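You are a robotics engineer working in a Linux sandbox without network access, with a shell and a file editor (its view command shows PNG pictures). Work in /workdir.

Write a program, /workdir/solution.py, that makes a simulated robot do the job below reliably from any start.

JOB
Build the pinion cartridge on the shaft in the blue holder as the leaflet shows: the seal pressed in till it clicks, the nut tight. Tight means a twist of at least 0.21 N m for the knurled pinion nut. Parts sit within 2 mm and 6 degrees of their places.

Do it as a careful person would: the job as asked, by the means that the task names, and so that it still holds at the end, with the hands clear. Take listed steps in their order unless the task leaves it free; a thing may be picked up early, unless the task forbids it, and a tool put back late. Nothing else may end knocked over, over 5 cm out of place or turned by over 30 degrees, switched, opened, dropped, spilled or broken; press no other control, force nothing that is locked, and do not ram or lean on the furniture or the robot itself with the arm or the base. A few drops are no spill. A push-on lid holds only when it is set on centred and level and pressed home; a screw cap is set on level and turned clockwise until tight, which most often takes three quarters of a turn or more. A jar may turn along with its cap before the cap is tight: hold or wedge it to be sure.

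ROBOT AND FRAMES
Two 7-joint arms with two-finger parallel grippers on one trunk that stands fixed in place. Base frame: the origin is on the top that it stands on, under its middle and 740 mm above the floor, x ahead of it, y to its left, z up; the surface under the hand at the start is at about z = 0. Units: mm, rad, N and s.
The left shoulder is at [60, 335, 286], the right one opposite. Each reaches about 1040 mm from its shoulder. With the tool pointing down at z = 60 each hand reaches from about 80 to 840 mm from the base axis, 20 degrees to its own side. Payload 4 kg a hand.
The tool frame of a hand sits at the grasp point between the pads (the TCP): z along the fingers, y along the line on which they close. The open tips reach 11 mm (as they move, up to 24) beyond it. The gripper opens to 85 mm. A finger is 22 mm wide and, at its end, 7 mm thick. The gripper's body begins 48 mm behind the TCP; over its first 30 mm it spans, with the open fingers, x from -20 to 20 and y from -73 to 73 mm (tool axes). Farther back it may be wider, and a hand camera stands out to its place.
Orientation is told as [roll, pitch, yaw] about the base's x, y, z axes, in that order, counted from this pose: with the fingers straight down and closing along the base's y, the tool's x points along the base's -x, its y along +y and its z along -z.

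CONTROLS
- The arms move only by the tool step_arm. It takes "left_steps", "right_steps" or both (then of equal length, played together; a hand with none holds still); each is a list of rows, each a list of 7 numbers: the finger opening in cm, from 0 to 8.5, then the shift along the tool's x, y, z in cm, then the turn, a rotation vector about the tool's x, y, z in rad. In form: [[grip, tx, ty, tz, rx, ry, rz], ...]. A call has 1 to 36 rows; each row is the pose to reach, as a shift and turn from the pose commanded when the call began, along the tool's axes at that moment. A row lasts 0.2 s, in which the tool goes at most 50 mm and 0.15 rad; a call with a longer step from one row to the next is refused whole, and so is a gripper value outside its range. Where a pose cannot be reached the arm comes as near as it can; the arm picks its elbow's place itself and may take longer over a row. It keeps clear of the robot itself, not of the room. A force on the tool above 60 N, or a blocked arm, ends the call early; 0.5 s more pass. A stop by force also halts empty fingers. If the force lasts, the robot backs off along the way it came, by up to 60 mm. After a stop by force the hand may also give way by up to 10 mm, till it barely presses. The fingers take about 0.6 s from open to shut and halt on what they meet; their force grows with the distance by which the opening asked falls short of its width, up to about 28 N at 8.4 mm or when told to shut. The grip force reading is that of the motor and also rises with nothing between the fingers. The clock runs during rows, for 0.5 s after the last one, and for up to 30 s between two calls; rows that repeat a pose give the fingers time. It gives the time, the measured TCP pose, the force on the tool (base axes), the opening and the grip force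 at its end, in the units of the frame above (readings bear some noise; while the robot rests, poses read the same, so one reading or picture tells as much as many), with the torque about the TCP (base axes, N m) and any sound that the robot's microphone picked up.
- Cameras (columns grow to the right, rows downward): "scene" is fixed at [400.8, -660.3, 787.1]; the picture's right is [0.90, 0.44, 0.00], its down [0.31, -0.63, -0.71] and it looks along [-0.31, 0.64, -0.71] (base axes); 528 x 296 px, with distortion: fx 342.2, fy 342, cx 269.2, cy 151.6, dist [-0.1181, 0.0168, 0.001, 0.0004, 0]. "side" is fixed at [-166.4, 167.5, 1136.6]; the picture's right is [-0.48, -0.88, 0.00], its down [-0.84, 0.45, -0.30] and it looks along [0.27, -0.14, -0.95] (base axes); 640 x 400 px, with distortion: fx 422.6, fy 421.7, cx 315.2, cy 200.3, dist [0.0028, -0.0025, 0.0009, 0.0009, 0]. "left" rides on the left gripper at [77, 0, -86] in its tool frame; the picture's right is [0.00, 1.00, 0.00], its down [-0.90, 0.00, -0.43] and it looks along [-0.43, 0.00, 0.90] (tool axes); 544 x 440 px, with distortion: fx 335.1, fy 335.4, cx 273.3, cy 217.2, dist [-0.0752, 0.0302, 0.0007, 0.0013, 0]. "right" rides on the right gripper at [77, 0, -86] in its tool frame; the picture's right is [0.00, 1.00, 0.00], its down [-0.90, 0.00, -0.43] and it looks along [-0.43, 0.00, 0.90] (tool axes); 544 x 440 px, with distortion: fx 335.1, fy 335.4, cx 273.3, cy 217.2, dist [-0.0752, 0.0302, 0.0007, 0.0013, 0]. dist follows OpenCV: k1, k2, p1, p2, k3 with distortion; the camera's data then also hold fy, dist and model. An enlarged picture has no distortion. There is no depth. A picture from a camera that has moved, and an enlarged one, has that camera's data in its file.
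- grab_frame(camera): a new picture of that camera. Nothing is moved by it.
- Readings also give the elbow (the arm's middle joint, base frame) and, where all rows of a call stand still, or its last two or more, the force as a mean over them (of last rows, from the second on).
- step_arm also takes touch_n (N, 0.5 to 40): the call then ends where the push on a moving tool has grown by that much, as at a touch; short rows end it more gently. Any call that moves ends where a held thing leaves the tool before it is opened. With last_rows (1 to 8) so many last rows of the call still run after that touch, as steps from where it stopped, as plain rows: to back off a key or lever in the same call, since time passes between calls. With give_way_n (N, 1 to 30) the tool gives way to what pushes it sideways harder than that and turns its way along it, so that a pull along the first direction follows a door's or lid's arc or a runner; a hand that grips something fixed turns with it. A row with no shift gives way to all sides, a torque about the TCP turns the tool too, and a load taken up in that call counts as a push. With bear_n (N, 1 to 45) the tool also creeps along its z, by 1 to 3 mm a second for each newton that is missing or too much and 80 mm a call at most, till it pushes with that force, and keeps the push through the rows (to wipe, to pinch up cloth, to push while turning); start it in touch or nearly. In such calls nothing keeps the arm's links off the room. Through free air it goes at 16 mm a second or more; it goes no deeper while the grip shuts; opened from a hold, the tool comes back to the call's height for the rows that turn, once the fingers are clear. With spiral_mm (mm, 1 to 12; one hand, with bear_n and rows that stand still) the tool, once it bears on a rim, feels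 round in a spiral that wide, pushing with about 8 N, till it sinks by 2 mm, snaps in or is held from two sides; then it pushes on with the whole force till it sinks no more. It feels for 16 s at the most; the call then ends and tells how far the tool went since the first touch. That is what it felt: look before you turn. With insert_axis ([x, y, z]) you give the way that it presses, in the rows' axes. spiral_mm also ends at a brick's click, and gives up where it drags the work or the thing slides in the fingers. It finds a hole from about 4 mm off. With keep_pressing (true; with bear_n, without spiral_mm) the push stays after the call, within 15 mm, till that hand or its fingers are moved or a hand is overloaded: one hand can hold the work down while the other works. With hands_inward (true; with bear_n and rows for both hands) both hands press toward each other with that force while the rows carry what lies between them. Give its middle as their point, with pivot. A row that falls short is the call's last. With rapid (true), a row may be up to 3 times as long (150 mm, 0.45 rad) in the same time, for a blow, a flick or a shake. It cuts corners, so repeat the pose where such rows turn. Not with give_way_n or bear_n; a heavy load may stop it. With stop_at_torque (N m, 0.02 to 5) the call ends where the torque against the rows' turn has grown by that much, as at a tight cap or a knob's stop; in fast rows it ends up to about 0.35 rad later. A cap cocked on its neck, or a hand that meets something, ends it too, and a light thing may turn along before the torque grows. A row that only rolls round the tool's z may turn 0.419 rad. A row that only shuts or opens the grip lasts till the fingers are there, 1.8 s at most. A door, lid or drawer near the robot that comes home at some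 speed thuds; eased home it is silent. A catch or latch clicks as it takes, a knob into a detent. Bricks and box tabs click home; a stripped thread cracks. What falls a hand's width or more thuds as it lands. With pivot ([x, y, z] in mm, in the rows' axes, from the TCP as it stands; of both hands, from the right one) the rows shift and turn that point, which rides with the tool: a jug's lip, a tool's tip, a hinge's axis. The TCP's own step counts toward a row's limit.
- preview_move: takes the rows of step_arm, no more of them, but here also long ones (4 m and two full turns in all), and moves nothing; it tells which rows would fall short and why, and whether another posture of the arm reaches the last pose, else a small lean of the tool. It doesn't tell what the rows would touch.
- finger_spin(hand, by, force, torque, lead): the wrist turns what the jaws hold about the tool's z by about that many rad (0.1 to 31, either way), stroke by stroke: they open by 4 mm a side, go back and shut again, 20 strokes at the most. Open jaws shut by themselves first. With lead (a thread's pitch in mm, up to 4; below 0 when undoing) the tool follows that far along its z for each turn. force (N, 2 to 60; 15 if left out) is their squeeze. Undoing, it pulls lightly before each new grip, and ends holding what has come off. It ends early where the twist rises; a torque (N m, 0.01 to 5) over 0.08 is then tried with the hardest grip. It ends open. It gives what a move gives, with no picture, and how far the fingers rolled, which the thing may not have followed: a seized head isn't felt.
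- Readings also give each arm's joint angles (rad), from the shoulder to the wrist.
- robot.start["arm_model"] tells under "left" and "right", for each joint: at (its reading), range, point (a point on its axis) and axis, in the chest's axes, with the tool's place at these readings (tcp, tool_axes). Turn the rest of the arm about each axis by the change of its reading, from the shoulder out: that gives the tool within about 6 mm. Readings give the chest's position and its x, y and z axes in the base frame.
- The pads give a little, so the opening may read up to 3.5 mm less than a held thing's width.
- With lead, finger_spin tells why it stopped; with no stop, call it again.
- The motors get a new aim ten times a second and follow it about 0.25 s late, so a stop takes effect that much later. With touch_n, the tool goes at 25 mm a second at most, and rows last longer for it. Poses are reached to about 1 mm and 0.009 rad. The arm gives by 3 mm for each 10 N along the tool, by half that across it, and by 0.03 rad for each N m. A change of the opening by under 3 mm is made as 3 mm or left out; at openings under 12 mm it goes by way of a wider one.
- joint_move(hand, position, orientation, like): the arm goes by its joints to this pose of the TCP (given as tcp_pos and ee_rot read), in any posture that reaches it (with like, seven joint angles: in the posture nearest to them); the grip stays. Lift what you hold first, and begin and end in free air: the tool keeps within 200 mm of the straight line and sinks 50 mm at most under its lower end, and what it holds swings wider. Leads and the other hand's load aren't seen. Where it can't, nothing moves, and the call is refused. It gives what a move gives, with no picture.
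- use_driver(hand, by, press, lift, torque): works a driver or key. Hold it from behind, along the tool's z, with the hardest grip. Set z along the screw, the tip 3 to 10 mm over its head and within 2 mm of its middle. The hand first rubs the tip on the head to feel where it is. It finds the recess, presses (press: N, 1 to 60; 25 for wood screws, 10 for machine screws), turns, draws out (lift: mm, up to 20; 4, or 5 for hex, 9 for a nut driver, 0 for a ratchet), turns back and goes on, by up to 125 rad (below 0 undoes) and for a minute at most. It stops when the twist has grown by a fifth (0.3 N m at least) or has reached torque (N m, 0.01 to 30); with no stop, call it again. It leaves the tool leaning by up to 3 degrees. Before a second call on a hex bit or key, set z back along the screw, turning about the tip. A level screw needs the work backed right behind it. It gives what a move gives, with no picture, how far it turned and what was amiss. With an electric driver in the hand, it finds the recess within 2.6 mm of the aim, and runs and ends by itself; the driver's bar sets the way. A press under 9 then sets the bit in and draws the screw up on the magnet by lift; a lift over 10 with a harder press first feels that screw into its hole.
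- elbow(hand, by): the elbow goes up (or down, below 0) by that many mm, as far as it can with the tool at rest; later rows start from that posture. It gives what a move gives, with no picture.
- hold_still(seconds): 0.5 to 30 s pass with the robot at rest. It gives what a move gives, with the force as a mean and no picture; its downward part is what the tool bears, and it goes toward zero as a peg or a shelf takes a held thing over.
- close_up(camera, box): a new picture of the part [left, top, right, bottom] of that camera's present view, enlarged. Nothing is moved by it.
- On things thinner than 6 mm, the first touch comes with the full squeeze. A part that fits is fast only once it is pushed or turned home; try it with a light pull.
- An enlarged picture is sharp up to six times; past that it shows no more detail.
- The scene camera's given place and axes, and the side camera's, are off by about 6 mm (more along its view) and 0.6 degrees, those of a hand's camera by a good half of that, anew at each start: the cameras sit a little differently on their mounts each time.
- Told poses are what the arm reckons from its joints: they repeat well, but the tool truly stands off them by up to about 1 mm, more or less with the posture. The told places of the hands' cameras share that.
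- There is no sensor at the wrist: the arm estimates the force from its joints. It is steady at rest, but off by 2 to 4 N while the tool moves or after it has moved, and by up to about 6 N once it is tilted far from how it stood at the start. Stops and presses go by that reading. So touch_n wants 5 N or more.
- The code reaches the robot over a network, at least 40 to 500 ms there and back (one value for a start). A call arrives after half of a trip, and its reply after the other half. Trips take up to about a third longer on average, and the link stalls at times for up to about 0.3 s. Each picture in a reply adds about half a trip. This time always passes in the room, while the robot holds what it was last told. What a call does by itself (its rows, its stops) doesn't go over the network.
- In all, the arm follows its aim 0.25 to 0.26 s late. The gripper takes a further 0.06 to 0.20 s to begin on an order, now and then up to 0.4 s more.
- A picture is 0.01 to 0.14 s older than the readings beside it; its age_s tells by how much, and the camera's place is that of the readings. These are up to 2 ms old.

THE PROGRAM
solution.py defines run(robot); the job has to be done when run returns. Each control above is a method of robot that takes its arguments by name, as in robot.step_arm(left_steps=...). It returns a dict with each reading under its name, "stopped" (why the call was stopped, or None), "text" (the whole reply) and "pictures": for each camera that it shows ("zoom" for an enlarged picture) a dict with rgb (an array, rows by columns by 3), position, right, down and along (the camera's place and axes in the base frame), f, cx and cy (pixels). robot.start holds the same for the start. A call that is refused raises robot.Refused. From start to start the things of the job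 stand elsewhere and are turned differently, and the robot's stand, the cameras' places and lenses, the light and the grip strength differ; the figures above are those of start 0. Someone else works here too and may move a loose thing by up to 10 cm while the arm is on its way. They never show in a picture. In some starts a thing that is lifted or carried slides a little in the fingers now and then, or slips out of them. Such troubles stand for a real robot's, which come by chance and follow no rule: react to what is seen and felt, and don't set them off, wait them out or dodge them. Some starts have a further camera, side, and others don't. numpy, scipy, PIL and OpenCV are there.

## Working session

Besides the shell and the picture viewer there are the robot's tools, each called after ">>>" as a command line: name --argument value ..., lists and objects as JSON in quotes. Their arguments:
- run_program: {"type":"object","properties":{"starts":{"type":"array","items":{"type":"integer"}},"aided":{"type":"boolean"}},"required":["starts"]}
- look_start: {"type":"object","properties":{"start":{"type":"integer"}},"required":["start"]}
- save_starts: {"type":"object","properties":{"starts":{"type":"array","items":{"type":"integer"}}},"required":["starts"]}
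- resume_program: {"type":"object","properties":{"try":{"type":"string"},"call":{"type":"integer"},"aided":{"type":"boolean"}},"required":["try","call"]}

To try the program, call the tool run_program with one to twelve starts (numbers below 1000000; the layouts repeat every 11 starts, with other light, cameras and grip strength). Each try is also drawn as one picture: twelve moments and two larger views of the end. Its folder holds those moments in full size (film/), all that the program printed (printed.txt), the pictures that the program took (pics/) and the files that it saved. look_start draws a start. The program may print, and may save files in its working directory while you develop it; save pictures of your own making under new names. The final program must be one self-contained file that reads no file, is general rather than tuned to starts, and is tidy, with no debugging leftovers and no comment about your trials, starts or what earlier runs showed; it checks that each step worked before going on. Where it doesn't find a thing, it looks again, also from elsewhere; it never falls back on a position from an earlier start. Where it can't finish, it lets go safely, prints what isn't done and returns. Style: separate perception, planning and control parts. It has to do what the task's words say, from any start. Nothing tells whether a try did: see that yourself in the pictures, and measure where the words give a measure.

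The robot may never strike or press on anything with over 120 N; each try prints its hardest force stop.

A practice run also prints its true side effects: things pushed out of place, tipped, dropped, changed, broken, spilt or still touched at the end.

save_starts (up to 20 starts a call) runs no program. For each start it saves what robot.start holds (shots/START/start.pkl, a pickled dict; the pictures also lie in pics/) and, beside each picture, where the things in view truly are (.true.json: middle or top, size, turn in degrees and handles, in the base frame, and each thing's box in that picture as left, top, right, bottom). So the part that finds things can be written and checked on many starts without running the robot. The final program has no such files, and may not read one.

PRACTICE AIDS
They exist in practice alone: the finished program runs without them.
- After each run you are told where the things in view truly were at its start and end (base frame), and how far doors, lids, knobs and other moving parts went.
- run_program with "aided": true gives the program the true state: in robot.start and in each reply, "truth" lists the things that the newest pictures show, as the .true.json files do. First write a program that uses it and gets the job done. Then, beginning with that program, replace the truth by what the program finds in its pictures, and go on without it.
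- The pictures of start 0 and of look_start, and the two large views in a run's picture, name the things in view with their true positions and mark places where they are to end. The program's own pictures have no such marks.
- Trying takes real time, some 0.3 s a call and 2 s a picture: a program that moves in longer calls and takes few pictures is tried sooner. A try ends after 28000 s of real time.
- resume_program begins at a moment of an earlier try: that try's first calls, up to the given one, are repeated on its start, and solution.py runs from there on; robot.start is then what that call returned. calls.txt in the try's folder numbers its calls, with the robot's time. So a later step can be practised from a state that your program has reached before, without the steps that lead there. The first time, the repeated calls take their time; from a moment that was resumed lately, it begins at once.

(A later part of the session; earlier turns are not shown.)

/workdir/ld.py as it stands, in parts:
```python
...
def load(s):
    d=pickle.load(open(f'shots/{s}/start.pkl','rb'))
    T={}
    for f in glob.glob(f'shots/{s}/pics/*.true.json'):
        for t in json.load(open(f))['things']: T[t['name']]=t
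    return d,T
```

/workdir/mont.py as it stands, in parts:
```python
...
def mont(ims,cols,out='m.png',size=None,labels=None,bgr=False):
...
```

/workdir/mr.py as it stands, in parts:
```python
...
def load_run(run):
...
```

```bash
cd /workdir && cat src/exp1.py build.py fake.py mr.py vt.py ld.py
```

```text
from dbg import *
# name, radius, height, lowest contact above the part's foot, seat height
P = [('brass depth shim', 19, 1, -2, 38), ('large bearing cone', 25, 16, 4, 39), ('large bearing cup', 26, 13, 6, 43),
     ('black spacer sleeve', 16.5, 22, 10, 55), ('red bearing cage', 29.5, 59, 42, 43), ('small bearing cup', 23.5, 12, 7.5, 78),
     ('small bearing cone', 22.5, 15, 10.5, 77), ('black oil slinger', 21, 2, -1.5, 92), ('green oil seal', 28, 13, 6, 94),
     ('splined drive flange', 28, 25, 17, 94), ('pinion washer', 15, 3, -1, 119), ('knurled pinion nut', 16, 16, 5, 122)]


def hold_offset(axes, leans, width, low):
    """TCP relative to the foot of the part."""
    tan = np.maximum(np.abs(np.tan(leans)), 1e-6)
    d = np.clip(4.0 / tan, 5, 11 * np.cos(leans))
    if low != 4:
        low = low - d * tan
    else:
        width = 43
    s = np.where(leans >= 0, 1., -1.)
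    flat = unit(axes[:, :, 0] * [1, 1, 0])
    return (low + 0 * d)[:, None] * UP - (s * d)[:, None] * flat + s[:, None] * 11 * axes[:, :, 0] - tip_reach(width) * axes[:, :, 2]


def holder_posts(c, yaw=0.0):
    local = np.array([(0, 0, 50, 0, 9)] + [(sx * x, sy * y, r, 0, 14) for sx in (-1, 1) for sy in (-1, 1) for x, y, r in ((41, 41, 11), (36, 22, 15), (22, 36, 15))], float)
    local[:, :2] = local[:, :2] @ rot(yaw * UP)[:2, :2].T + c[:2]
    return local


def run(robot):
    robot = Spy(robot)
    pl = Planner(robot.start)
    arms = {h: Arm(robot, pl, h) for h in HANDS}
    T = robot.truth
    sx = np.array(T['pinion shaft']['centre'][:2] + [0.])
    where = {n: np.array(T[n]['centre'][:2] + [T[n]['foot_top_z'][0]]) for n, *_ in P}
    pass
    xs = [w[0] for w in where.values()]
    pl.strip = np.array([min(xs) - 70, max(xs) + 70])
    pl.allow(sx[:2] + [[-330, -420], [330, 420]])
    for i, (name, r, h, low, seat) in list(enumerate(P))[FIRST:LAST]:
        log('=====', name)
        pl.things = np.array([(*where[n][:2], (41 if 'cage' in n else rr), 0, where[n][2] + hh) for n, rr, hh, *_ in P[i + 1:]]).reshape(-1, 5)
        foot = where[name]
        pl.tower = np.vstack([[(*sx[:2], 13, 0, 136), (*sx[:2], 38, 0, 42 if i < 2 else 58)], holder_posts(sx)] + ([[(*sx[:2], 42, 0, 56), (*sx[:2], 30, 0, 125)]] if i > 4 else []))
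        opening = min(2 * r + 14, 85)
        yaws = np.radians(np.arange(-180, 180, 15))
        if foot[2] > 10:
            yaws = np.radians(T[name]['yaw'] + 90 + np.array([0, 180, -15, 15, 165, 195]))
        best = None
        t0 = time.process_time()
        for hand in HANDS:
            def pick(axes, leans):
                return foot + hold_offset(axes, leans, 2 * r, low)[:, None] + np.array([70, 30, 0])[:, None] * UP

            def place(axes, leans):
                return sx + hold_offset(axes, leans, 2 * r, low)[:, None] + np.array([150, 110, max(seat, 62)])[:, None] * UP
            a = pl.stances(hand, yaws, LEANS, pick, hand_balls(opening), np.vstack([pl.things, pl.tower]))
            b = pl.stances(hand, np.radians(np.arange(-180, 180, 15)), LEANS, place, hand_balls(opening), pl.things)
            for s in a[:200]:
                for u in [u for u in b if u.lean == s.lean][:20]:
                    c = 20 * abs(s.lean - LEAN) + s.cost + u.cost + 0.5 * pl.travel(s.postures[0], u.postures[0]) + 0.3 * pl.travel(s.postures[0], pl.posture[hand])
                    if best is None or c < best[0]:
                        best = (c, s, u)
        c, s, u = best
        log('plan', s.hand, c, np.degrees([s.yaw, u.yaw]), s.postures[0], u.postures[0], time.process_time() - t0)
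        arm, idle = arms[s.hand], arms[HANDS[s.hand == 'left']]
        for q in pl.rests(idle.hand, np.vstack([s.postures, u.postures, np.linspace(s.postures[0], u.postures[0], 5)])):
            try:
                idle.travel(q)
                break
            except Trouble as e:
                log('rest', e)
        others = pl.things
        pl.things = np.vstack([others, (*foot[:2], r, 0, foot[2] + h)])
        arm.grip(opening)
        arm.travel(s.postures[0])
        pl.things = others
        robot.tag = 'hover ' + name
        robot.grab_frame(camera=arm.hand)
        now = np.array(T[name]['centre'][:2] + [foot[2]])
        if np.linalg.norm(now - foot) > 2:
            log('MOVED', now)
            s.points = s.points + now - foot
            arm.move(s.points[0])
        arm.move(s.points[1])
        arm.move(s.points[2] + 6 * UP)
        arm.feel(s.points[2])
        arm.grip(2 * r - 18)
        arm.move(s.points[0])
        arm.load = (41 if 'cage' in name else r, max(low, 0))
        arm.travel(u.postures[0])
        side = unit(u.axes[:, 0] * [1, 1, 0])
        arm.move(u.points[0] - (r + 8) * side - 10 * UP)
        robot.tag = 'align ' + name
        robot.close_up(camera=arm.hand, box=[120, 120, 425, 367])
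        log('truth', robot.tag, [T[name][k] for k in ('centre', 'yaw', 'tilt', 'foot_top_z')])
        arm.move(u.points[0] - 10 * UP)
        goal = u.points[0] + (seat - 2 - 150) * UP
        if u.lean < 0.45:
            goal[2] = max(goal[2], 87)
        arm.feel(goal, speed=20)
        log('foot at', arm.tcp[2] - u.points[0][2] + 150)
        robot.tag = 'down ' + name
        robot.close_up(camera=arm.hand, box=[120, 120, 425, 367])
        log('truth', robot.tag, [T[name][k] for k in ('centre', 'yaw', 'tilt', 'foot_top_z')])
        arm.grip(opening)
        arm.load = None
        arm.move(u.points[0] + 10 * UP)
        robot.tag = 'after ' + name
        robot.close_up(camera=arm.hand, box=[170, 190, 375, 356])
        log('truth', robot.tag, [T[name][k] for k in ('centre', 'yaw', 'tilt', 'foot_top_z')])
FIRST, LAST, LEAN = 0, 9, np.radians(30)
LEANS = np.radians([0, 15, 30, 36])
import sys,re
def build(names,extra=''):
    imports=[];body=[]
    for n in names:
        t=open(f'src/{n}.py').read()
        lines=t.split('\n'); rest=[]
        for l in lines:
            if re.match(r'from (kin|plan|control|parts|vision|scout|job|dbg) import',l): continue
            if re.match(r'(import|from) \S+',l):
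                if l not in imports: imports.append(l)
            else: rest.append(l)
        body.append('\n'.join(rest).strip('\n'))
    return '\n'.join(imports)+'\n\n'+'\n\n\n'.join(body)+'\n'+extra
if __name__=='__main__':
    open('solution.py','w').write(build(sys.argv[1:]))
"""Kinematic stand-in, only to catch errors before a real try."""
import sys, os, runpy, numpy as np
sys.path.insert(0,'/workdir/src'); sys.path.insert(0,'/workdir')
from kin import *; from ld import load
class Refused(Exception): pass
class Fake:
    Refused=Refused
    def __init__(s,n):
        d,T=load(n); T={**load((n+11)%22)[1],**T}; s.start=dict(d,truth=list(T.values())); s.r=dict(s.start,text='',stopped=None); s.r.pop('pictures')
        s.K={h:Kinematics(d['arm_model'][h],d['chest position']) for h in HANDS}
    def put(s,h,p,R,q):
        q,e=s.K[h].solve(q,p,R,8)
        if e[0]>1 or s.K[h].slack(q)[0]<0: print('FAKE: unreachable',h,p.round(),e,q.round(2))
        s.r={**s.r,h+'_tcp_pos':p.round(1).tolist(),h+'_ee_rot':to_rpy(R).round(3).tolist(),h+'_joint angles':q[0].round(3).tolist(),'stopped':None}
    def step_arm(s,**k):
        for h in HANDS:
            if h+'_steps' in k:
                p0,R0=np.array(s.r[h+'_tcp_pos']),from_rpy(s.r[h+'_ee_rot']); last=np.zeros(7)
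                assert len(k[h+'_steps'])<=36
                for row in k[h+'_steps']:
                    row=np.array(row); assert np.linalg.norm((row-last)[1:4])<=5 and np.linalg.norm((row-last)[4:])<=.42; last=row
                    s.put(h,p0+R0@row[1:4]*10,R0@rot(row[4:]),s.r[h+'_joint angles']); s.r[h+'_gripper_width']=row[0]*10
        return s.r
    def joint_move(s,hand,position,orientation,like): s.put(hand,np.array(position),from_rpy(orientation),like); return s.r
    def grab_frame(s,camera): return {'pictures':{camera:s.start['pictures'][camera]}}
    def close_up(s,camera,box): return {'pictures':{'zoom':s.start['pictures'][camera]}}
    def hold_still(s,**k): return s.r
    def finger_spin(s,**k): return s.r
if __name__=='__main__':
    r=Fake(int(sys.argv[1])); os.makedirs('/tmp/fake',exist_ok=True); os.chdir('/tmp/fake'); os.system('rm -f *.pkl log.txt')
    runpy.run_path('/workdir/solution.py')['run'](r); print('ok')
import re,sys,glob,pickle,os
from mont import *
def load_run(run):
    run=glob.glob(f'runs/{int(run):03d}_*')[0] if str(run).isdigit() else run
    out={}
    num=lambda f:int(re.search(r'\d+',os.path.basename(f)).group())
    pics=sorted([g for g in glob.glob(run+'/pics/*.png') if num(g)>0],key=num); vs=sorted(glob.glob(run+'/v*.pkl'),key=num)
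    for f,g in zip(vs[::-1],pics[::-1]):
        p=pickle.load(open(f,'rb')); p['rgb']=cv2.imread(g)[:,:,::-1].copy(); out[num(f)]=p
    out=dict(sorted(out.items()))
    return out
if __name__=='__main__':
    o=load_run(sys.argv[1]); pat=sys.argv[2] if len(sys.argv)>2 else ''
    import re
    o={n:p for n,p in o.items() if re.search(pat,'%d %s'%(n,p['tag']))}
    cols=int(sys.argv[3]) if len(sys.argv)>3 else 4; w=int(sys.argv[4]) if len(sys.argv)>4 else 408
    mont([p['rgb'] for p in o.values()],cols,size=(w,int(w*440/544)),labels=['%d %s'%(n,p['tag']) for n,p in o.items()])
import sys; sys.path.insert(0,'/workdir/src')
from mr import *; from vision import *
def view_of(p,mount=np.zeros(6)):
    h=p['camera']
    if h not in HANDS: return View(p)
    return View(p,camera_pose(np.array(p['reading'][h+'_tcp_pos']),from_rpy(p['reading'][h+'_ee_rot']),mount))
def draw(im,v,rings,s,col=(255,0,255)):
    for r,z in rings:
        uv=v.project((r*circle(36)+z*UP)@tilted(s.tilt).T+s.foot)
        for u in uv: cv2.circle(im,(int(round(u[0]*8)),int(round(u[1]*8))),4,col,-1,cv2.LINE_AA,3)
import pickle, json, glob, numpy as np, cv2
def load(s):
    d=pickle.load(open(f'shots/{s}/start.pkl','rb'))
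    T={}
    for f in glob.glob(f'shots/{s}/pics/*.true.json'):
        for t in json.load(open(f))['things']: T[t['name']]=t
    return d,T
```

```bash
cd /workdir && cat src/exp2.py src/exp3.py mont.py t6.py; ls runs runs/016_start0 runs/016_start0/pics | head -120; cat start0/pics/000_right.json | head -50
```

```text
from dbg import *


def hold_offset(axes, lean, width, low, d):
    s = 1 if lean >= 0 else -1
    flat = unit(axes[:, 0] * [1, 1, 0])
    return low * UP - s * d * flat + s * 11 * axes[:, 0] - tip_reach(width) * axes[:, 2]


def run(robot):
    robot = Spy(robot)
    pl = Planner(robot.start)
    arm = Arm(robot, pl, 'right')
    T = robot.truth
    name = 'large bearing cone'
    pl.tower = np.array([(180, -30, 12, 0, 142), (180, -30, 52, 0, 15)])
    pl.strip = np.array([-40, 400.])
    pl.allow([[-150, -450], [510, 450]])
    arm.grip(58)
    first = True
    for lean, d, low in ((0, 11, 5), (0, 11, 5), (0, 11, 0.3), (15, 10, 4), (30, 8, 4), (30, 6, 4), (40, 8, 4), (40, 6, 4), (30, 10, 4)):
        lean = np.radians(lean)
        foot = np.array(T[name]['centre'][:2] + [0.])
        axes = tool_axes(np.radians(YAW), lean)
        at = foot + hold_offset(axes, lean, 44, 0, d)
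        log('=====', np.degrees(lean), d, foot, at)
        if first:
            s = pl.stances('right', [np.radians(YAW)], [lean], lambda a, l: np.array([[at + 70 * UP, at]]), hand_balls(58), pl.tower)[0]
            arm.travel(s.postures[0])
            first = False
        arm.move(at + 60 * UP, axes)
        robot.grab_frame(camera='right')
        if np.linalg.norm(foot[:2] - T[name]['centre'][:2]) > 3:
            continue
        arm.move(at + 6 * UP)
        arm.feel(at - 8 * UP)
        touch = arm.tcp[2]
        log('touch', touch - at[2])
        arm.move(np.append(at[:2], touch + (tip_reach(44) - tip_reach(58)) * np.cos(lean) + low))
        z = arm.aim.copy()
        arm.grip(28)
        try:
            arm.move(z + 60 * UP)
            arm.move(z + 60 * UP + [0, 30, 0], speed=250)
            arm.move(z + 60 * UP, speed=250)
            robot.tag = 'lean %.0f d %.1f' % (np.degrees(lean), d)
            robot.close_up(camera='right', box=[150, 150, 400, 352])
            log('truth', T[name])
            arm.move(z + 4 * UP)
            arm.feel(z - 2 * UP)
        except Trouble as e:
            log(e)
        arm.grip(58)
        arm.move(z + 60 * UP)
        robot.grab_frame(camera='right')
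YAW = 230
from dbg import *
from scout import *
NAMES = ['brass depth shim', 'large bearing cone', 'large bearing cup', 'black spacer sleeve', 'red bearing cage', 'small bearing cup', 'small bearing cone', 'black oil slinger', 'green oil seal', 'splined drive flange', 'pinion washer', 'knurled pinion nut']


def run(robot):
    robot = Spy(robot)
    pl = Planner(robot.start)
    arms = {h: Arm(robot, pl, h) for h in HANDS}
    sc = Scout(robot, pl, arms)
    T = robot.truth
    sx = np.array(T['pinion shaft']['centre'][:2] + [132.])
    pl.tower = np.array([(*sx[:2], 13, 0, 136), (*sx[:2], 70, 0, 45)])
    pl.things = np.array([(*T[n]['centre'][:2], T[n]['size'][0] / 2, 0, T[n]['foot_top_z'][1]) for n in NAMES])
    pl.strip = np.array([0, 380.])
    pl.allow(sx[:2] + [[-330, -420], [330, 420]])
    arm = arms['right']
    for k in range(2):
        robot.tag = 'calib'
        sc.mounts = {}
        sc.calibrate(arm, sx)
    pickle.dump(sc.mounts, open('mounts.pk', 'wb'))
    for n in ['pinion shaft'] + NAMES:
        t = T[n]
        mid = np.array(t['centre'], float) if 'shaft' not in n else sx - 20 * UP
        r = t['size'][0] / 2 + 5 if 'shaft' not in n else 30
        if 'cage' in n:
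            r = 55
        for leans in ([22, 26, 30], [-12, -6, 0]):
            def way(axes, leans):
                return mid - axes @ np.array([10, 0, 75 + (30 if 'cage' in n else 0)]), axes
            st = pl.stances('right', ALL_YAWS, np.radians(leans), way, hand_balls(85), np.vstack([pl.things, pl.tower]),
                            lambda p, a, y, l: 200. * (pl.sees(p[:, 0] + a[:, 0] @ CAMERA_PLACE, mid, pl.tower if 'shaft' not in n else NO_POSTS) < r))
            st.sort(key=lambda s: s.cost + pl.travel(s.postures[0], pl.posture['right']))
            for s in st[:3]:
                try:
                    arm.travel(s.postures[0])
                    robot.tag = n
                    sc.look(arm, mid, r)
                    break
                except Trouble as e:
                    log(e)
import cv2, numpy as np
def mont(ims,cols,out='m.png',size=None,labels=None,bgr=False):
    t=[]
    for i,im in enumerate(ims):
        im=np.ascontiguousarray(im if bgr else im[:,:,::-1])
        if size: im=cv2.resize(im,size,interpolation=cv2.INTER_AREA)
        if labels: cv2.putText(im,str(labels[i]),(3,14),0,.45,(0,255,255),1)
        t.append(im)
    while len(t)%cols: t.append(t[0]*0)
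    cv2.imwrite(out,np.vstack([np.hstack(t[i:i+cols]) for i in range(0,len(t),cols)]))
import sys; sys.path.insert(0,'src')
from ld import *; import time
import os; os.chdir('/tmp'); from exp1 import *; os.chdir('/workdir')
def truth(s):
    T={}
    for k in (s+11,s): T.update(load(k)[1])
    if s==1:
        T['brass depth shim']=dict(centre=[33,-110,16],yaw=-75,foot_top_z=[15,16]); T['pinion washer']=dict(centre=[64,-226,16],yaw=-75,foot_top_z=[15,18])
    return load(s)[0],T
if __name__=='__main__':
  leans=np.radians([-20,-10,0,5,10,15,20,25,30,36])
  for L in range(11):
    d,T=truth(L); pl=Planner(d)
    sx=np.array((T['pinion shaft']['centre'][:2] if 'pinion shaft' in T else {3:[180,-20],6:[120,0],8:[150,0],9:[130,0]}[L])+[0.])
    where = {n: np.array(T[n]['centre'][:2] + [T[n]['foot_top_z'][0]]) for n, *_ in P}
    pl.tower = np.array([(*sx[:2], 12, 0, 142), (*sx[:2], 43, 0, 112), (*sx[:2], 70, 0, 15)])
    xs = [w[0] for w in where.values()]
    pl.strip = np.array([min(xs) - 70, max(xs) + 70]); pl.allow(sx[:2] + [[-330, -420], [330, 420]])
    print('L',L,sx,'pinion shaft' in T)
    for i, (name, r, h, low, seat) in enumerate(P):
        pl.things = np.array([(*where[n][:2], (41 if 'cage' in n else rr), 0, where[n][2] + hh) for n, rr, hh, *_ in P[i + 1:]]).reshape(-1, 5)
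        foot=where[name]; opening=min(2*r+14,85)
        yaws = np.radians(np.arange(-180, 180, 15))
        if foot[2] > 10: yaws = np.radians(T[name]['yaw'] + 90 + np.array([0, 180, -15, 15, 165, 195]))
        out=''
        for hand in HANDS:
            pick=lambda axes, leans: foot + hold_offset(axes, leans, 2 * r, low)[:, None] + np.array([70, 30, 0])[:, None] * UP
            place=lambda axes, leans: sx + hold_offset(axes, leans, 2 * r, low)[:, None] + np.array([150, 110, max(seat, 62)])[:, None] * UP
            tower=pl.tower if i>4 else pl.tower[[0,2]]
            a = pl.stances(hand, yaws, leans, pick, hand_balls(opening), np.vstack([pl.things, tower]))
            b = pl.stances(hand, np.radians(np.arange(-180, 180, 15)), leans, place, hand_balls(opening), pl.things)
            out+='  %s '%hand[0]+' '.join('%s'%(lambda x,y:'%4.1f'%(min(x)+min(y)) if x and y else ('  p ' if x else ('  s ' if y else '  . ')))([s.cost for s in a if s.lean==l],[s.cost for s in b if s.lean==l]) for l in leans)
        print('  %-22s'%name,'%-14s'%foot[:2].astype(int),out)
runs:
002_start0
003_start0
004_start0
005_start0
007_start0
008_start0
009_start0
010_start0
011_start0
012_start0
013_start0
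014_start0
015_start0
016_start0
017_start0

runs/016_start0:
calls.txt
film
film.png
log.txt
pics
printed.txt
solution.py
v003.pkl
v012.pkl
v015.pkl
v018.pkl
v023.pkl
v032.pkl
v035.pkl
v038.pkl
v041.pkl
v050.pkl
v053.pkl
v056.pkl
v060.pkl
v069.pkl
v072.pkl
v075.pkl
v079.pkl
v088.pkl
v091.pkl
v094.pkl
v101.pkl
v110.pkl
v113.pkl
v116.pkl
v120.pkl
v129.pkl
v132.pkl
v135.pkl
v141.pkl
v150.pkl
v153.pkl
v156.pkl
v162.pkl
v171.pkl
v174.pkl
v177.pkl

runs/016_start0/pics:
000_left.json
000_left.png
000_right.json
000_right.png
000_scene.json
000_scene.png
000_side.json
000_side.png
003_right.json
003_right.png
014_zoom.json
014_zoom.png
018_zoom.json
018_zoom.png
021_zoom.json
021_zoom.png
028_right.json
028_right.png
038_zoom.json
038_zoom.png
043_zoom.json
043_zoom.png
046_zoom.json
046_zoom.png
050_right.json
050_right.png
061_zoom.json
061_zoom.png
065_zoom.json
065_zoom.png
068_zoom.json
068_zoom.png
073_right.json
073_right.png
084_zoom.json
084_zoom.png
088_zoom.json
088_zoom.png
091_zoom.json
091_zoom.png
096_right.json
096_right.png
106_zoom.json
106_zoom.png
110_zoom.json
110_zoom.png
113_zoom.json
113_zoom.png
123_left.json
123_left.png
133_zoom.json
133_zoom.png
136_zoom.json
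136_zoom.png
139_zoom.json
139_zoom.png
144_left.json
{"position": [299.4, 5.9, 412.8], "right": [0.0008, 1.0, -0.0055], "down": [0.9022, 0.0017, 0.4312], "along": [0.4312, -0.0053, -0.9022], "f": 335.1, "cx": 273.3, "cy": 217.2, "fy": 335.4, "dist": [-0.0752, 0.0302, 0.0007, 0.0013, 0], "model": "radial", "age_s": 0.037}
```

View /workdir/start0/pics/000_side.png

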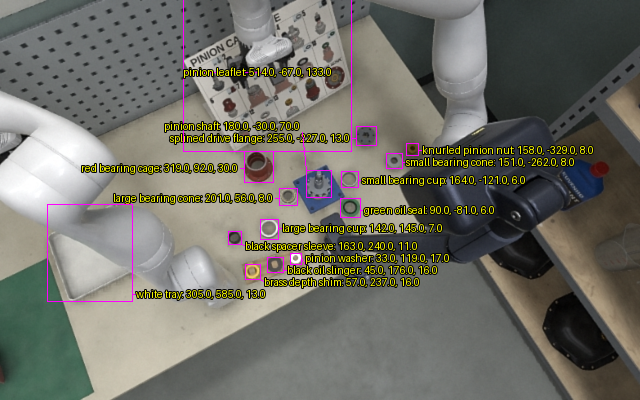

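View /workdir/start0/pics/000_right.png

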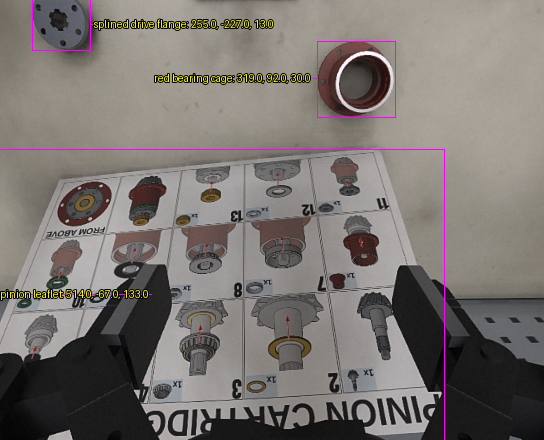

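```bash
cd /workdir && python3 mr.py 16 'align|after' 6 320 && cat runs/016_start0/calls.txt | sed -n '100,130p'
```

```text
100 170.0 s joint_move
101 170.1 s grab_frame
102 171.1 s step_arm
103 171.9 s step_arm
104 173.1 s step_arm
105 174.4 s step_arm
106 175.6 s step_arm
107 177.1 s joint_move
108 179.0 s joint_move
109 180.0 s step_arm
110 180.1 s close_up
111 181.1 s step_arm
112 184.2 s step_arm
113 184.2 s close_up
114 185.7 s step_arm
115 186.8 s step_arm
116 186.9 s close_up
117 188.7 s step_arm
118 189.8 s joint_move
119 193.1 s joint_move
120 193.2 s grab_frame
121 194.2 s step_arm
122 194.9 s step_arm
123 196.1 s step_arm
124 197.5 s step_arm
125 198.7 s step_arm
126 200.8 s joint_move
127 202.0 s joint_move
128 203.0 s step_arm
129 203.1 s close_up
130 204.1 s step_arm
```

View /workdir/m.png

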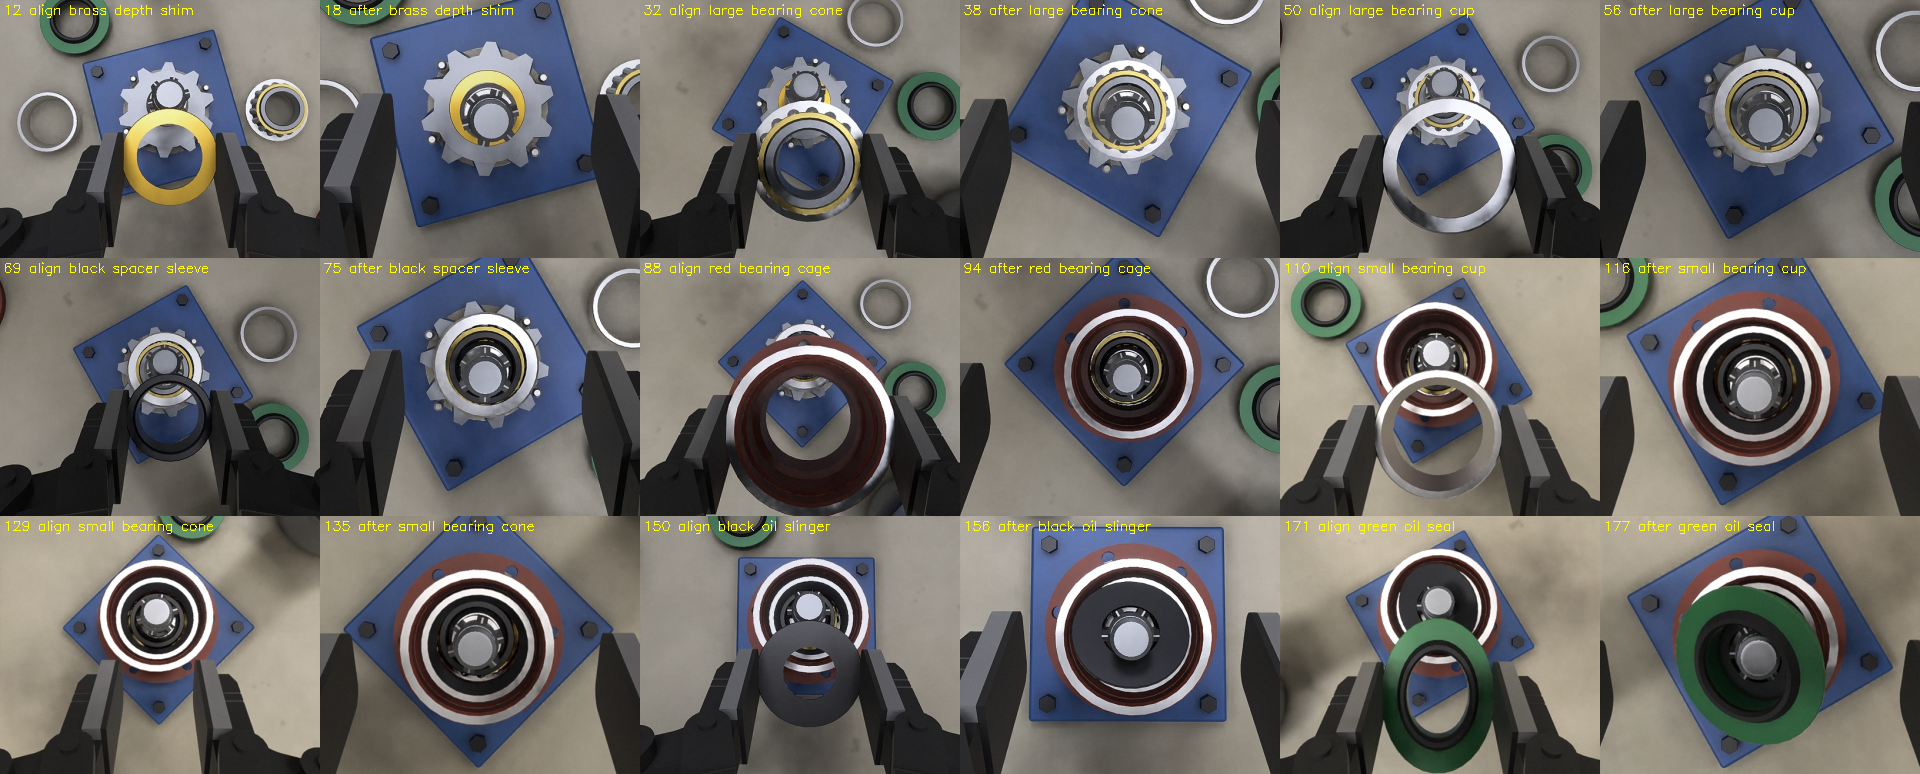

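```bash
cd /workdir && grep -E "=====|step_arm" runs/016_start0/log.txt | sed -n '1,40p' | cut -c1-190; cat t11.py; python3 -c "
from ld import *
d,T=load(0)
print(d['arm_model']['right']['range']); print(list(T)); print(T['splined drive flange']); print(T['pinion shaft'])
for s in range(22):
    print(s,[k for k in load(s)[1] if k not in T])"
```

```text
===== brass depth shim
   1 step_arm right  t 1.9 [376.9, 5.2, 326.7] [-0.003, -0.002, -0.002] F [0.0, -0.1, -0.1] M [0.01, 0.01, 0.01] w 52.2 0.1 
   4 step_arm right  t 5.9 [65.2, 234.1, 64.2] [-0.002, 0.524, -0.452] F [-1.6, -1.4, -0.1] M [0.04, -0.33, -0.15] w 52.5 0.0 
   5 step_arm right  t 6.7 [65.0, 233.6, 40.6] [-0.002, 0.524, -0.454] F [-2.3, -0.4, -1.5] M [0.08, -0.35, -0.24] w 52.5 0.0 
   6 step_arm right {'touch_n': 6.0} t 7.9 [64.7, 233.3, 34.2] [-0.002, 0.522, -0.454] F [-2.7, -0.9, -0.9] M [-0.01, -0.35, -0.19] w 52.2 0.1 
   7 step_arm right  t 9.3 [64.7, 233.3, 34.1] [-0.002, 0.522, -0.454] F [-2.9, -0.9, -1.2] M [0.0, -0.36, -0.19] w 36.6 28.0 
   8 step_arm right  t 10.4 [64.3, 232.9, 104.4] [-0.002, 0.52, -0.452] F [-1.1, -0.8, -1.1] M [0.07, -0.22, -0.19] w 36.6 28.2 
   11 step_arm right  t 14.7 [214.8, -39.4, 158.8] [0.0, 0.529, -0.262] F [0.7, -0.1, -2.0] M [-0.1, 0.17, -0.04] w 36.6 27.4 
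   13 step_arm right  t 15.6 [188.6, -32.2, 159.2] [0.0, 0.525, -0.262] F [-0.8, -1.0, -1.0] M [0.18, -0.03, -0.03] w 36.6 27.3 
   14 step_arm right {'touch_n': 6.0} t 21.4 [188.9, -32.3, 63.1] [0.0, 0.529, -0.262] F [-1.9, -1.9, 0.8] M [0.16, -0.39, -0.17] w 36.6 28.1 stopped in row 26 (right hand): the force on the
   16 step_arm right  t 22.7 [188.8, -32.4, 63.1] [0.0, 0.529, -0.262] F [-2.2, -2.0, -0.2] M [0.22, -0.38, -0.18] w 51.4 0.0 
   17 step_arm right  t 24.1 [188.8, -32.6, 179.9] [0.001, 0.524, -0.264] F [-1.7, -0.3, -2.5] M [0.04, -0.07, -0.07] w 51.4 0.0 
===== large bearing cone
   20 step_arm right  t 29.1 [188.6, -32.5, 179.1] [-0.002, 0.527, -0.263] F [-1.4, -0.6, -2.6] M [0.08, 0.01, -0.09] w 63.6 0.1 
   24 step_arm right  t 47.6 [199.0, 63.8, 58.2] [0.005, 0.526, 1.84] F [-2.0, -1.1, -0.6] M [0.0, -0.22, 0.04] w 63.6 0.0 
   25 step_arm right  t 48.4 [198.8, 64.3, 34.5] [0.005, 0.526, 1.84] F [-2.7, -0.3, -0.1] M [-0.12, -0.47, 0.1] w 63.6 0.1 
   26 step_arm right {'touch_n': 6.0} t 49.6 [198.8, 64.5, 28.5] [0.005, 0.524, 1.84] F [-3.3, -0.1, 0.8] M [-0.05, -0.51, 0.04] w 63.6 0.0 
   27 step_arm right  t 51.0 [198.9, 64.4, 28.6] [-0.002, 0.523, 1.834] F [-2.5, -0.6, 0.6] M [0.06, -0.44, 0.08] w 41.4 25.4 
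   28 step_arm right  t 52.2 [198.5, 63.8, 98.9] [-0.002, 0.523, 1.834] F [-0.4, -0.2, 0.5] M [-0.07, -0.02, -0.13] w 41.4 24.7 
   31 step_arm right  t 56.1 [159.3, 5.7, 168.5] [0.002, 0.525, 2.094] F [-1.1, -0.6, 0.4] M [0.07, -0.08, -0.09] w 41.4 25.6 
   33 step_arm right  t 57.2 [175.8, -23.4, 168.6] [0.0, 0.522, 2.094] F [-0.9, 1.2, -0.6] M [-0.29, -0.11, -0.03] w 41.4 25.2 
   34 step_arm right {'touch_n': 6.0} t 63.2 [175.9, -22.3, 68.1] [0.002, 0.524, 2.096] F [-1.3, 0.4, 2.4] M [0.05, -0.12, 0.06] w 41.4 26.0 stopped in row 26 (right hand): the force on the 
   36 step_arm right  t 64.7 [175.9, -22.3, 68.1] [0.002, 0.524, 2.096] F [-1.4, -0.2, 2.0] M [0.04, -0.1, 0.06] w 64.0 0.1 
   37 step_arm right  t 66.3 [175.5, -22.9, 189.0] [0.0, 0.522, 2.094] F [-1.2, 0.4, 0.3] M [-0.02, -0.06, -0.12] w 64.0 0.1 
===== large bearing cup
   39 step_arm right  t 68.4 [175.6, -22.9, 188.6] [0.0, 0.524, 2.094] F [-1.5, 0.4, 0.1] M [-0.06, -0.12, -0.12] w 67.0 0.1 
   42 step_arm right  t 71.3 [134.2, 146.6, 54.7] [-0.002, 0.525, 2.879] F [-2.2, 0.6, 2.1] M [-0.11, -0.03, 0.03] w 67.0 0.1 
   43 step_arm right  t 72.1 [134.7, 146.6, 31.7] [-0.002, 0.525, 2.878] F [-1.3, -1.2, 3.0] M [0.21, 0.08, 0.03] w 67.0 0.1 
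   44 step_arm right {'touch_n': 6.0} t 73.3 [134.4, 146.5, 25.4] [-0.002, 0.525, 2.879] F [-1.1, -1.2, 2.4] M [0.07, 0.01, 0.06] w 67.0 0.1 
   45 step_arm right  t 74.5 [134.3, 146.7, 25.7] [-0.001, 0.523, 2.88] F [-1.1, -0.9, 2.9] M [0.1, 0.03, 0.06] w 51.1 27.5 
   46 step_arm right  t 75.7 [134.9, 146.6, 96.0] [-0.001, 0.523, 2.878] F [-1.6, 0.4, 2.0] M [-0.06, -0.04, -0.11] w 51.1 27.1 
   49 step_arm right  t 79.7 [143.2, -9.3, 165.0] [0.0, 0.523, 2.614] F [-1.2, 0.6, 0.3] M [-0.18, 0.03, -0.04] w 51.1 28.1 
   51 step_arm right  t 80.8 [173.1, -26.8, 165.5] [-0.002, 0.522, 2.615] F [-1.2, 0.1, 0.4] M [-0.07, -0.04, 0.03] w 51.1 27.7 
   52 step_arm right {'touch_n': 6.0} t 86.7 [173.3, -25.9, 68.0] [0.0, 0.522, 2.615] F [-2.3, -1.0, 2.0] M [0.07, -0.18, 0.09] w 51.1 28.3 stopped in row 25 (right hand): the force on the t
   54 step_arm right  t 88.2 [173.3, -25.9, 67.9] [0.0, 0.522, 2.615] F [-2.2, -0.9, 1.7] M [0.04, -0.15, 0.08] w 66.2 0.0 
   55 step_arm right  t 89.6 [173.0, -26.7, 185.1] [-0.004, 0.52, 2.615] F [-1.4, 1.4, 1.2] M [-0.19, -0.11, -0.12] w 66.2 0.1 
===== black spacer sleeve
   57 step_arm right  t 91.9 [173.0, -26.6, 185.8] [-0.002, 0.524, 2.615] F [-1.6, 1.3, 1.6] M [-0.16, -0.07, -0.04] w 47.7 0.1 
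   61 step_arm right  t 96.9 [154.9, 235.4, 62.0] [0.002, 0.52, -2.618] F [-2.6, 0.3, 1.3] M [-0.13, -0.2, -0.21] w 47.7 0.0 
   62 step_arm right  t 97.7 [154.9, 235.5, 37.7] [0.003, 0.518, -2.618] F [-1.0, 1.0, 0.2] M [-0.21, -0.14, -0.09] w 47.7 0.0 
from t10 import *; from t9 import told
from scipy.signal import find_peaks
def radial(v,c,rm,tag):
    rs=np.arange(3,rm,.02); im=cv2.GaussianBlur(v.tone,(0,0),.8)
    def prof(c):
        P=v.sample(im,v.project(c+rs[:,None,None]*circle(180))); d=(P[6:]-P[:-6])/.12
        return np.median(np.linalg.norm(d,axis=2),1),np.median(d.sum(2),1)
    g,sg=prof(c); pk=find_peaks(g,prominence=.06)[0]
    print(tag,'H %.0f'%(v.eye[2]-c[2]),' '.join('%.2f%s%.1f'%(rs[i+3],'+' if sg[i]>0 else '-',g[i]) for i in pk))
TOP={'brass depth shim':([(18.8,1),(13,1)],15),'large bearing cone':([(13.5,16),(16.5,16)],0),'large bearing cup':([(20,13),(25,13)],0),'black spacer sleeve':([(16.3,22),(13.7,22)],0),'red bearing cage':([(26.2,59),(29.5,59)],0),
'small bearing cup':([(20.2,12),(22.5,12)],0),'small bearing cone':([(22.5,15),(11,15)],0),'black oil slinger':([(21,2),(10.4,2)],15),'green oil seal':([(28,10),(20,10)],0),'splined drive flange':([(27.8,25)],0),'pinion washer':([(14.7,3),(7.8,3)],15),'knurled pinion nut':([(7.25,16)],0),'pinion shaft':([(5.6,132)],0)}
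from ld import load
T=load(0)[1]; g=pickle.load(open('runs/007_start0/geo1.pkl','rb')); m7=np.array([0.4689, -2.3893, -5.6873, 0.0007, 0.0021, -0.0017])
for name,(rings,z0) in TOP.items():
    vs=[view_of(p,M) for p in o.values() if p['tag']==name][:1]+[View(p,told(p,m7)) for k,p in g.items() if k==(name,10)]
    for v in vs:
        s=locate(v,rings,np.array(T[name]['centre'][:2]+[z0],float),4,(0,),rise=3); c=s.foot+rings[0][1]*UP; zt=z0+rings[0][1]
        c=v.eye+(c-v.eye)*(v.eye[2]-zt)/(v.eye[2]-c[2])
        radial(v,c,rings[-1][0]+12,'%s %.0fdeg dz %.1f'%(name[-12:],np.degrees(np.arccos(unit(v.eye-c)[2])),s.foot[2]-z0))
[[-3.05433, 3.05433], [-2.19911, 2.19911], [-3.05433, 3.05433], [0.03491, 2.53073], [-3.05433, 3.05433], [-2.04204, 2.04204], [-3.05433, 3.05433]]
['brass depth shim', 'large bearing cone', 'large bearing cup', 'black spacer sleeve', 'red bearing cage', 'small bearing cup', 'small bearing cone', 'black oil slinger', 'splined drive flange', 'pinion washer', 'green oil seal', 'knurled pinion nut', 'pinion leaflet', 'pinion shaft', 'white tray']
{'name': 'splined drive flange', 'centre': [255.0, -227.0, 13.0], 'size': [56.0, 56.0, 25.0], 'yaw': -62.0, 'tilt': 0, 'foot_top_z': [0.0, 25.0]}
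{'name': 'pinion shaft', 'centre': [180.0, -30.0, 70.0], 'size': [68.0, 66.0, 124.0], 'yaw': -90.0, 'tilt': 0, 'foot_top_z': [8.0, 132.0]}
0 []
1 []
2 ['shim board']
3 ['shim board']
4 []
5 ['shim board']
6 ['shim board']
7 []
8 ['shim board']
9 ['shim board']
10 ['shim board']
11 []
12 []
13 ['shim board']
14 ['shim board']
15 []
16 ['shim board']
17 ['shim board']
18 ['shim board']
19 ['shim board']
20 ['shim board']
21 ['shim board']
```

```bash
cd /workdir && cat > t12.py <<'E'
from vt import *
o=load_run(17); M=pickle.load(open('runs/017_start0/mounts.pk','rb'))['right']
ims=[];lab=[]
for n,p in o.items():
    if p['tag'] in('calib',) and len(ims)<3 or p['tag'] in ('pinion shaft','splined drive flange','red bearing cage','knurled pinion nut','green oil seal'):
        ims.append(p['rgb']); lab.append('%d %s'%(n,p['tag']))
print(lab)
mont(ims[:12],4,size=(476,385),labels=lab[:12])
E
python3 t12.py
```

```text
['5 calib', '8 calib', '12 calib', '45 pinion shaft', '48 pinion shaft', '73 red bearing cage', '76 red bearing cage', '93 green oil seal', '99 splined drive flange', '102 splined drive flange', '116 knurled pinion nut']
```

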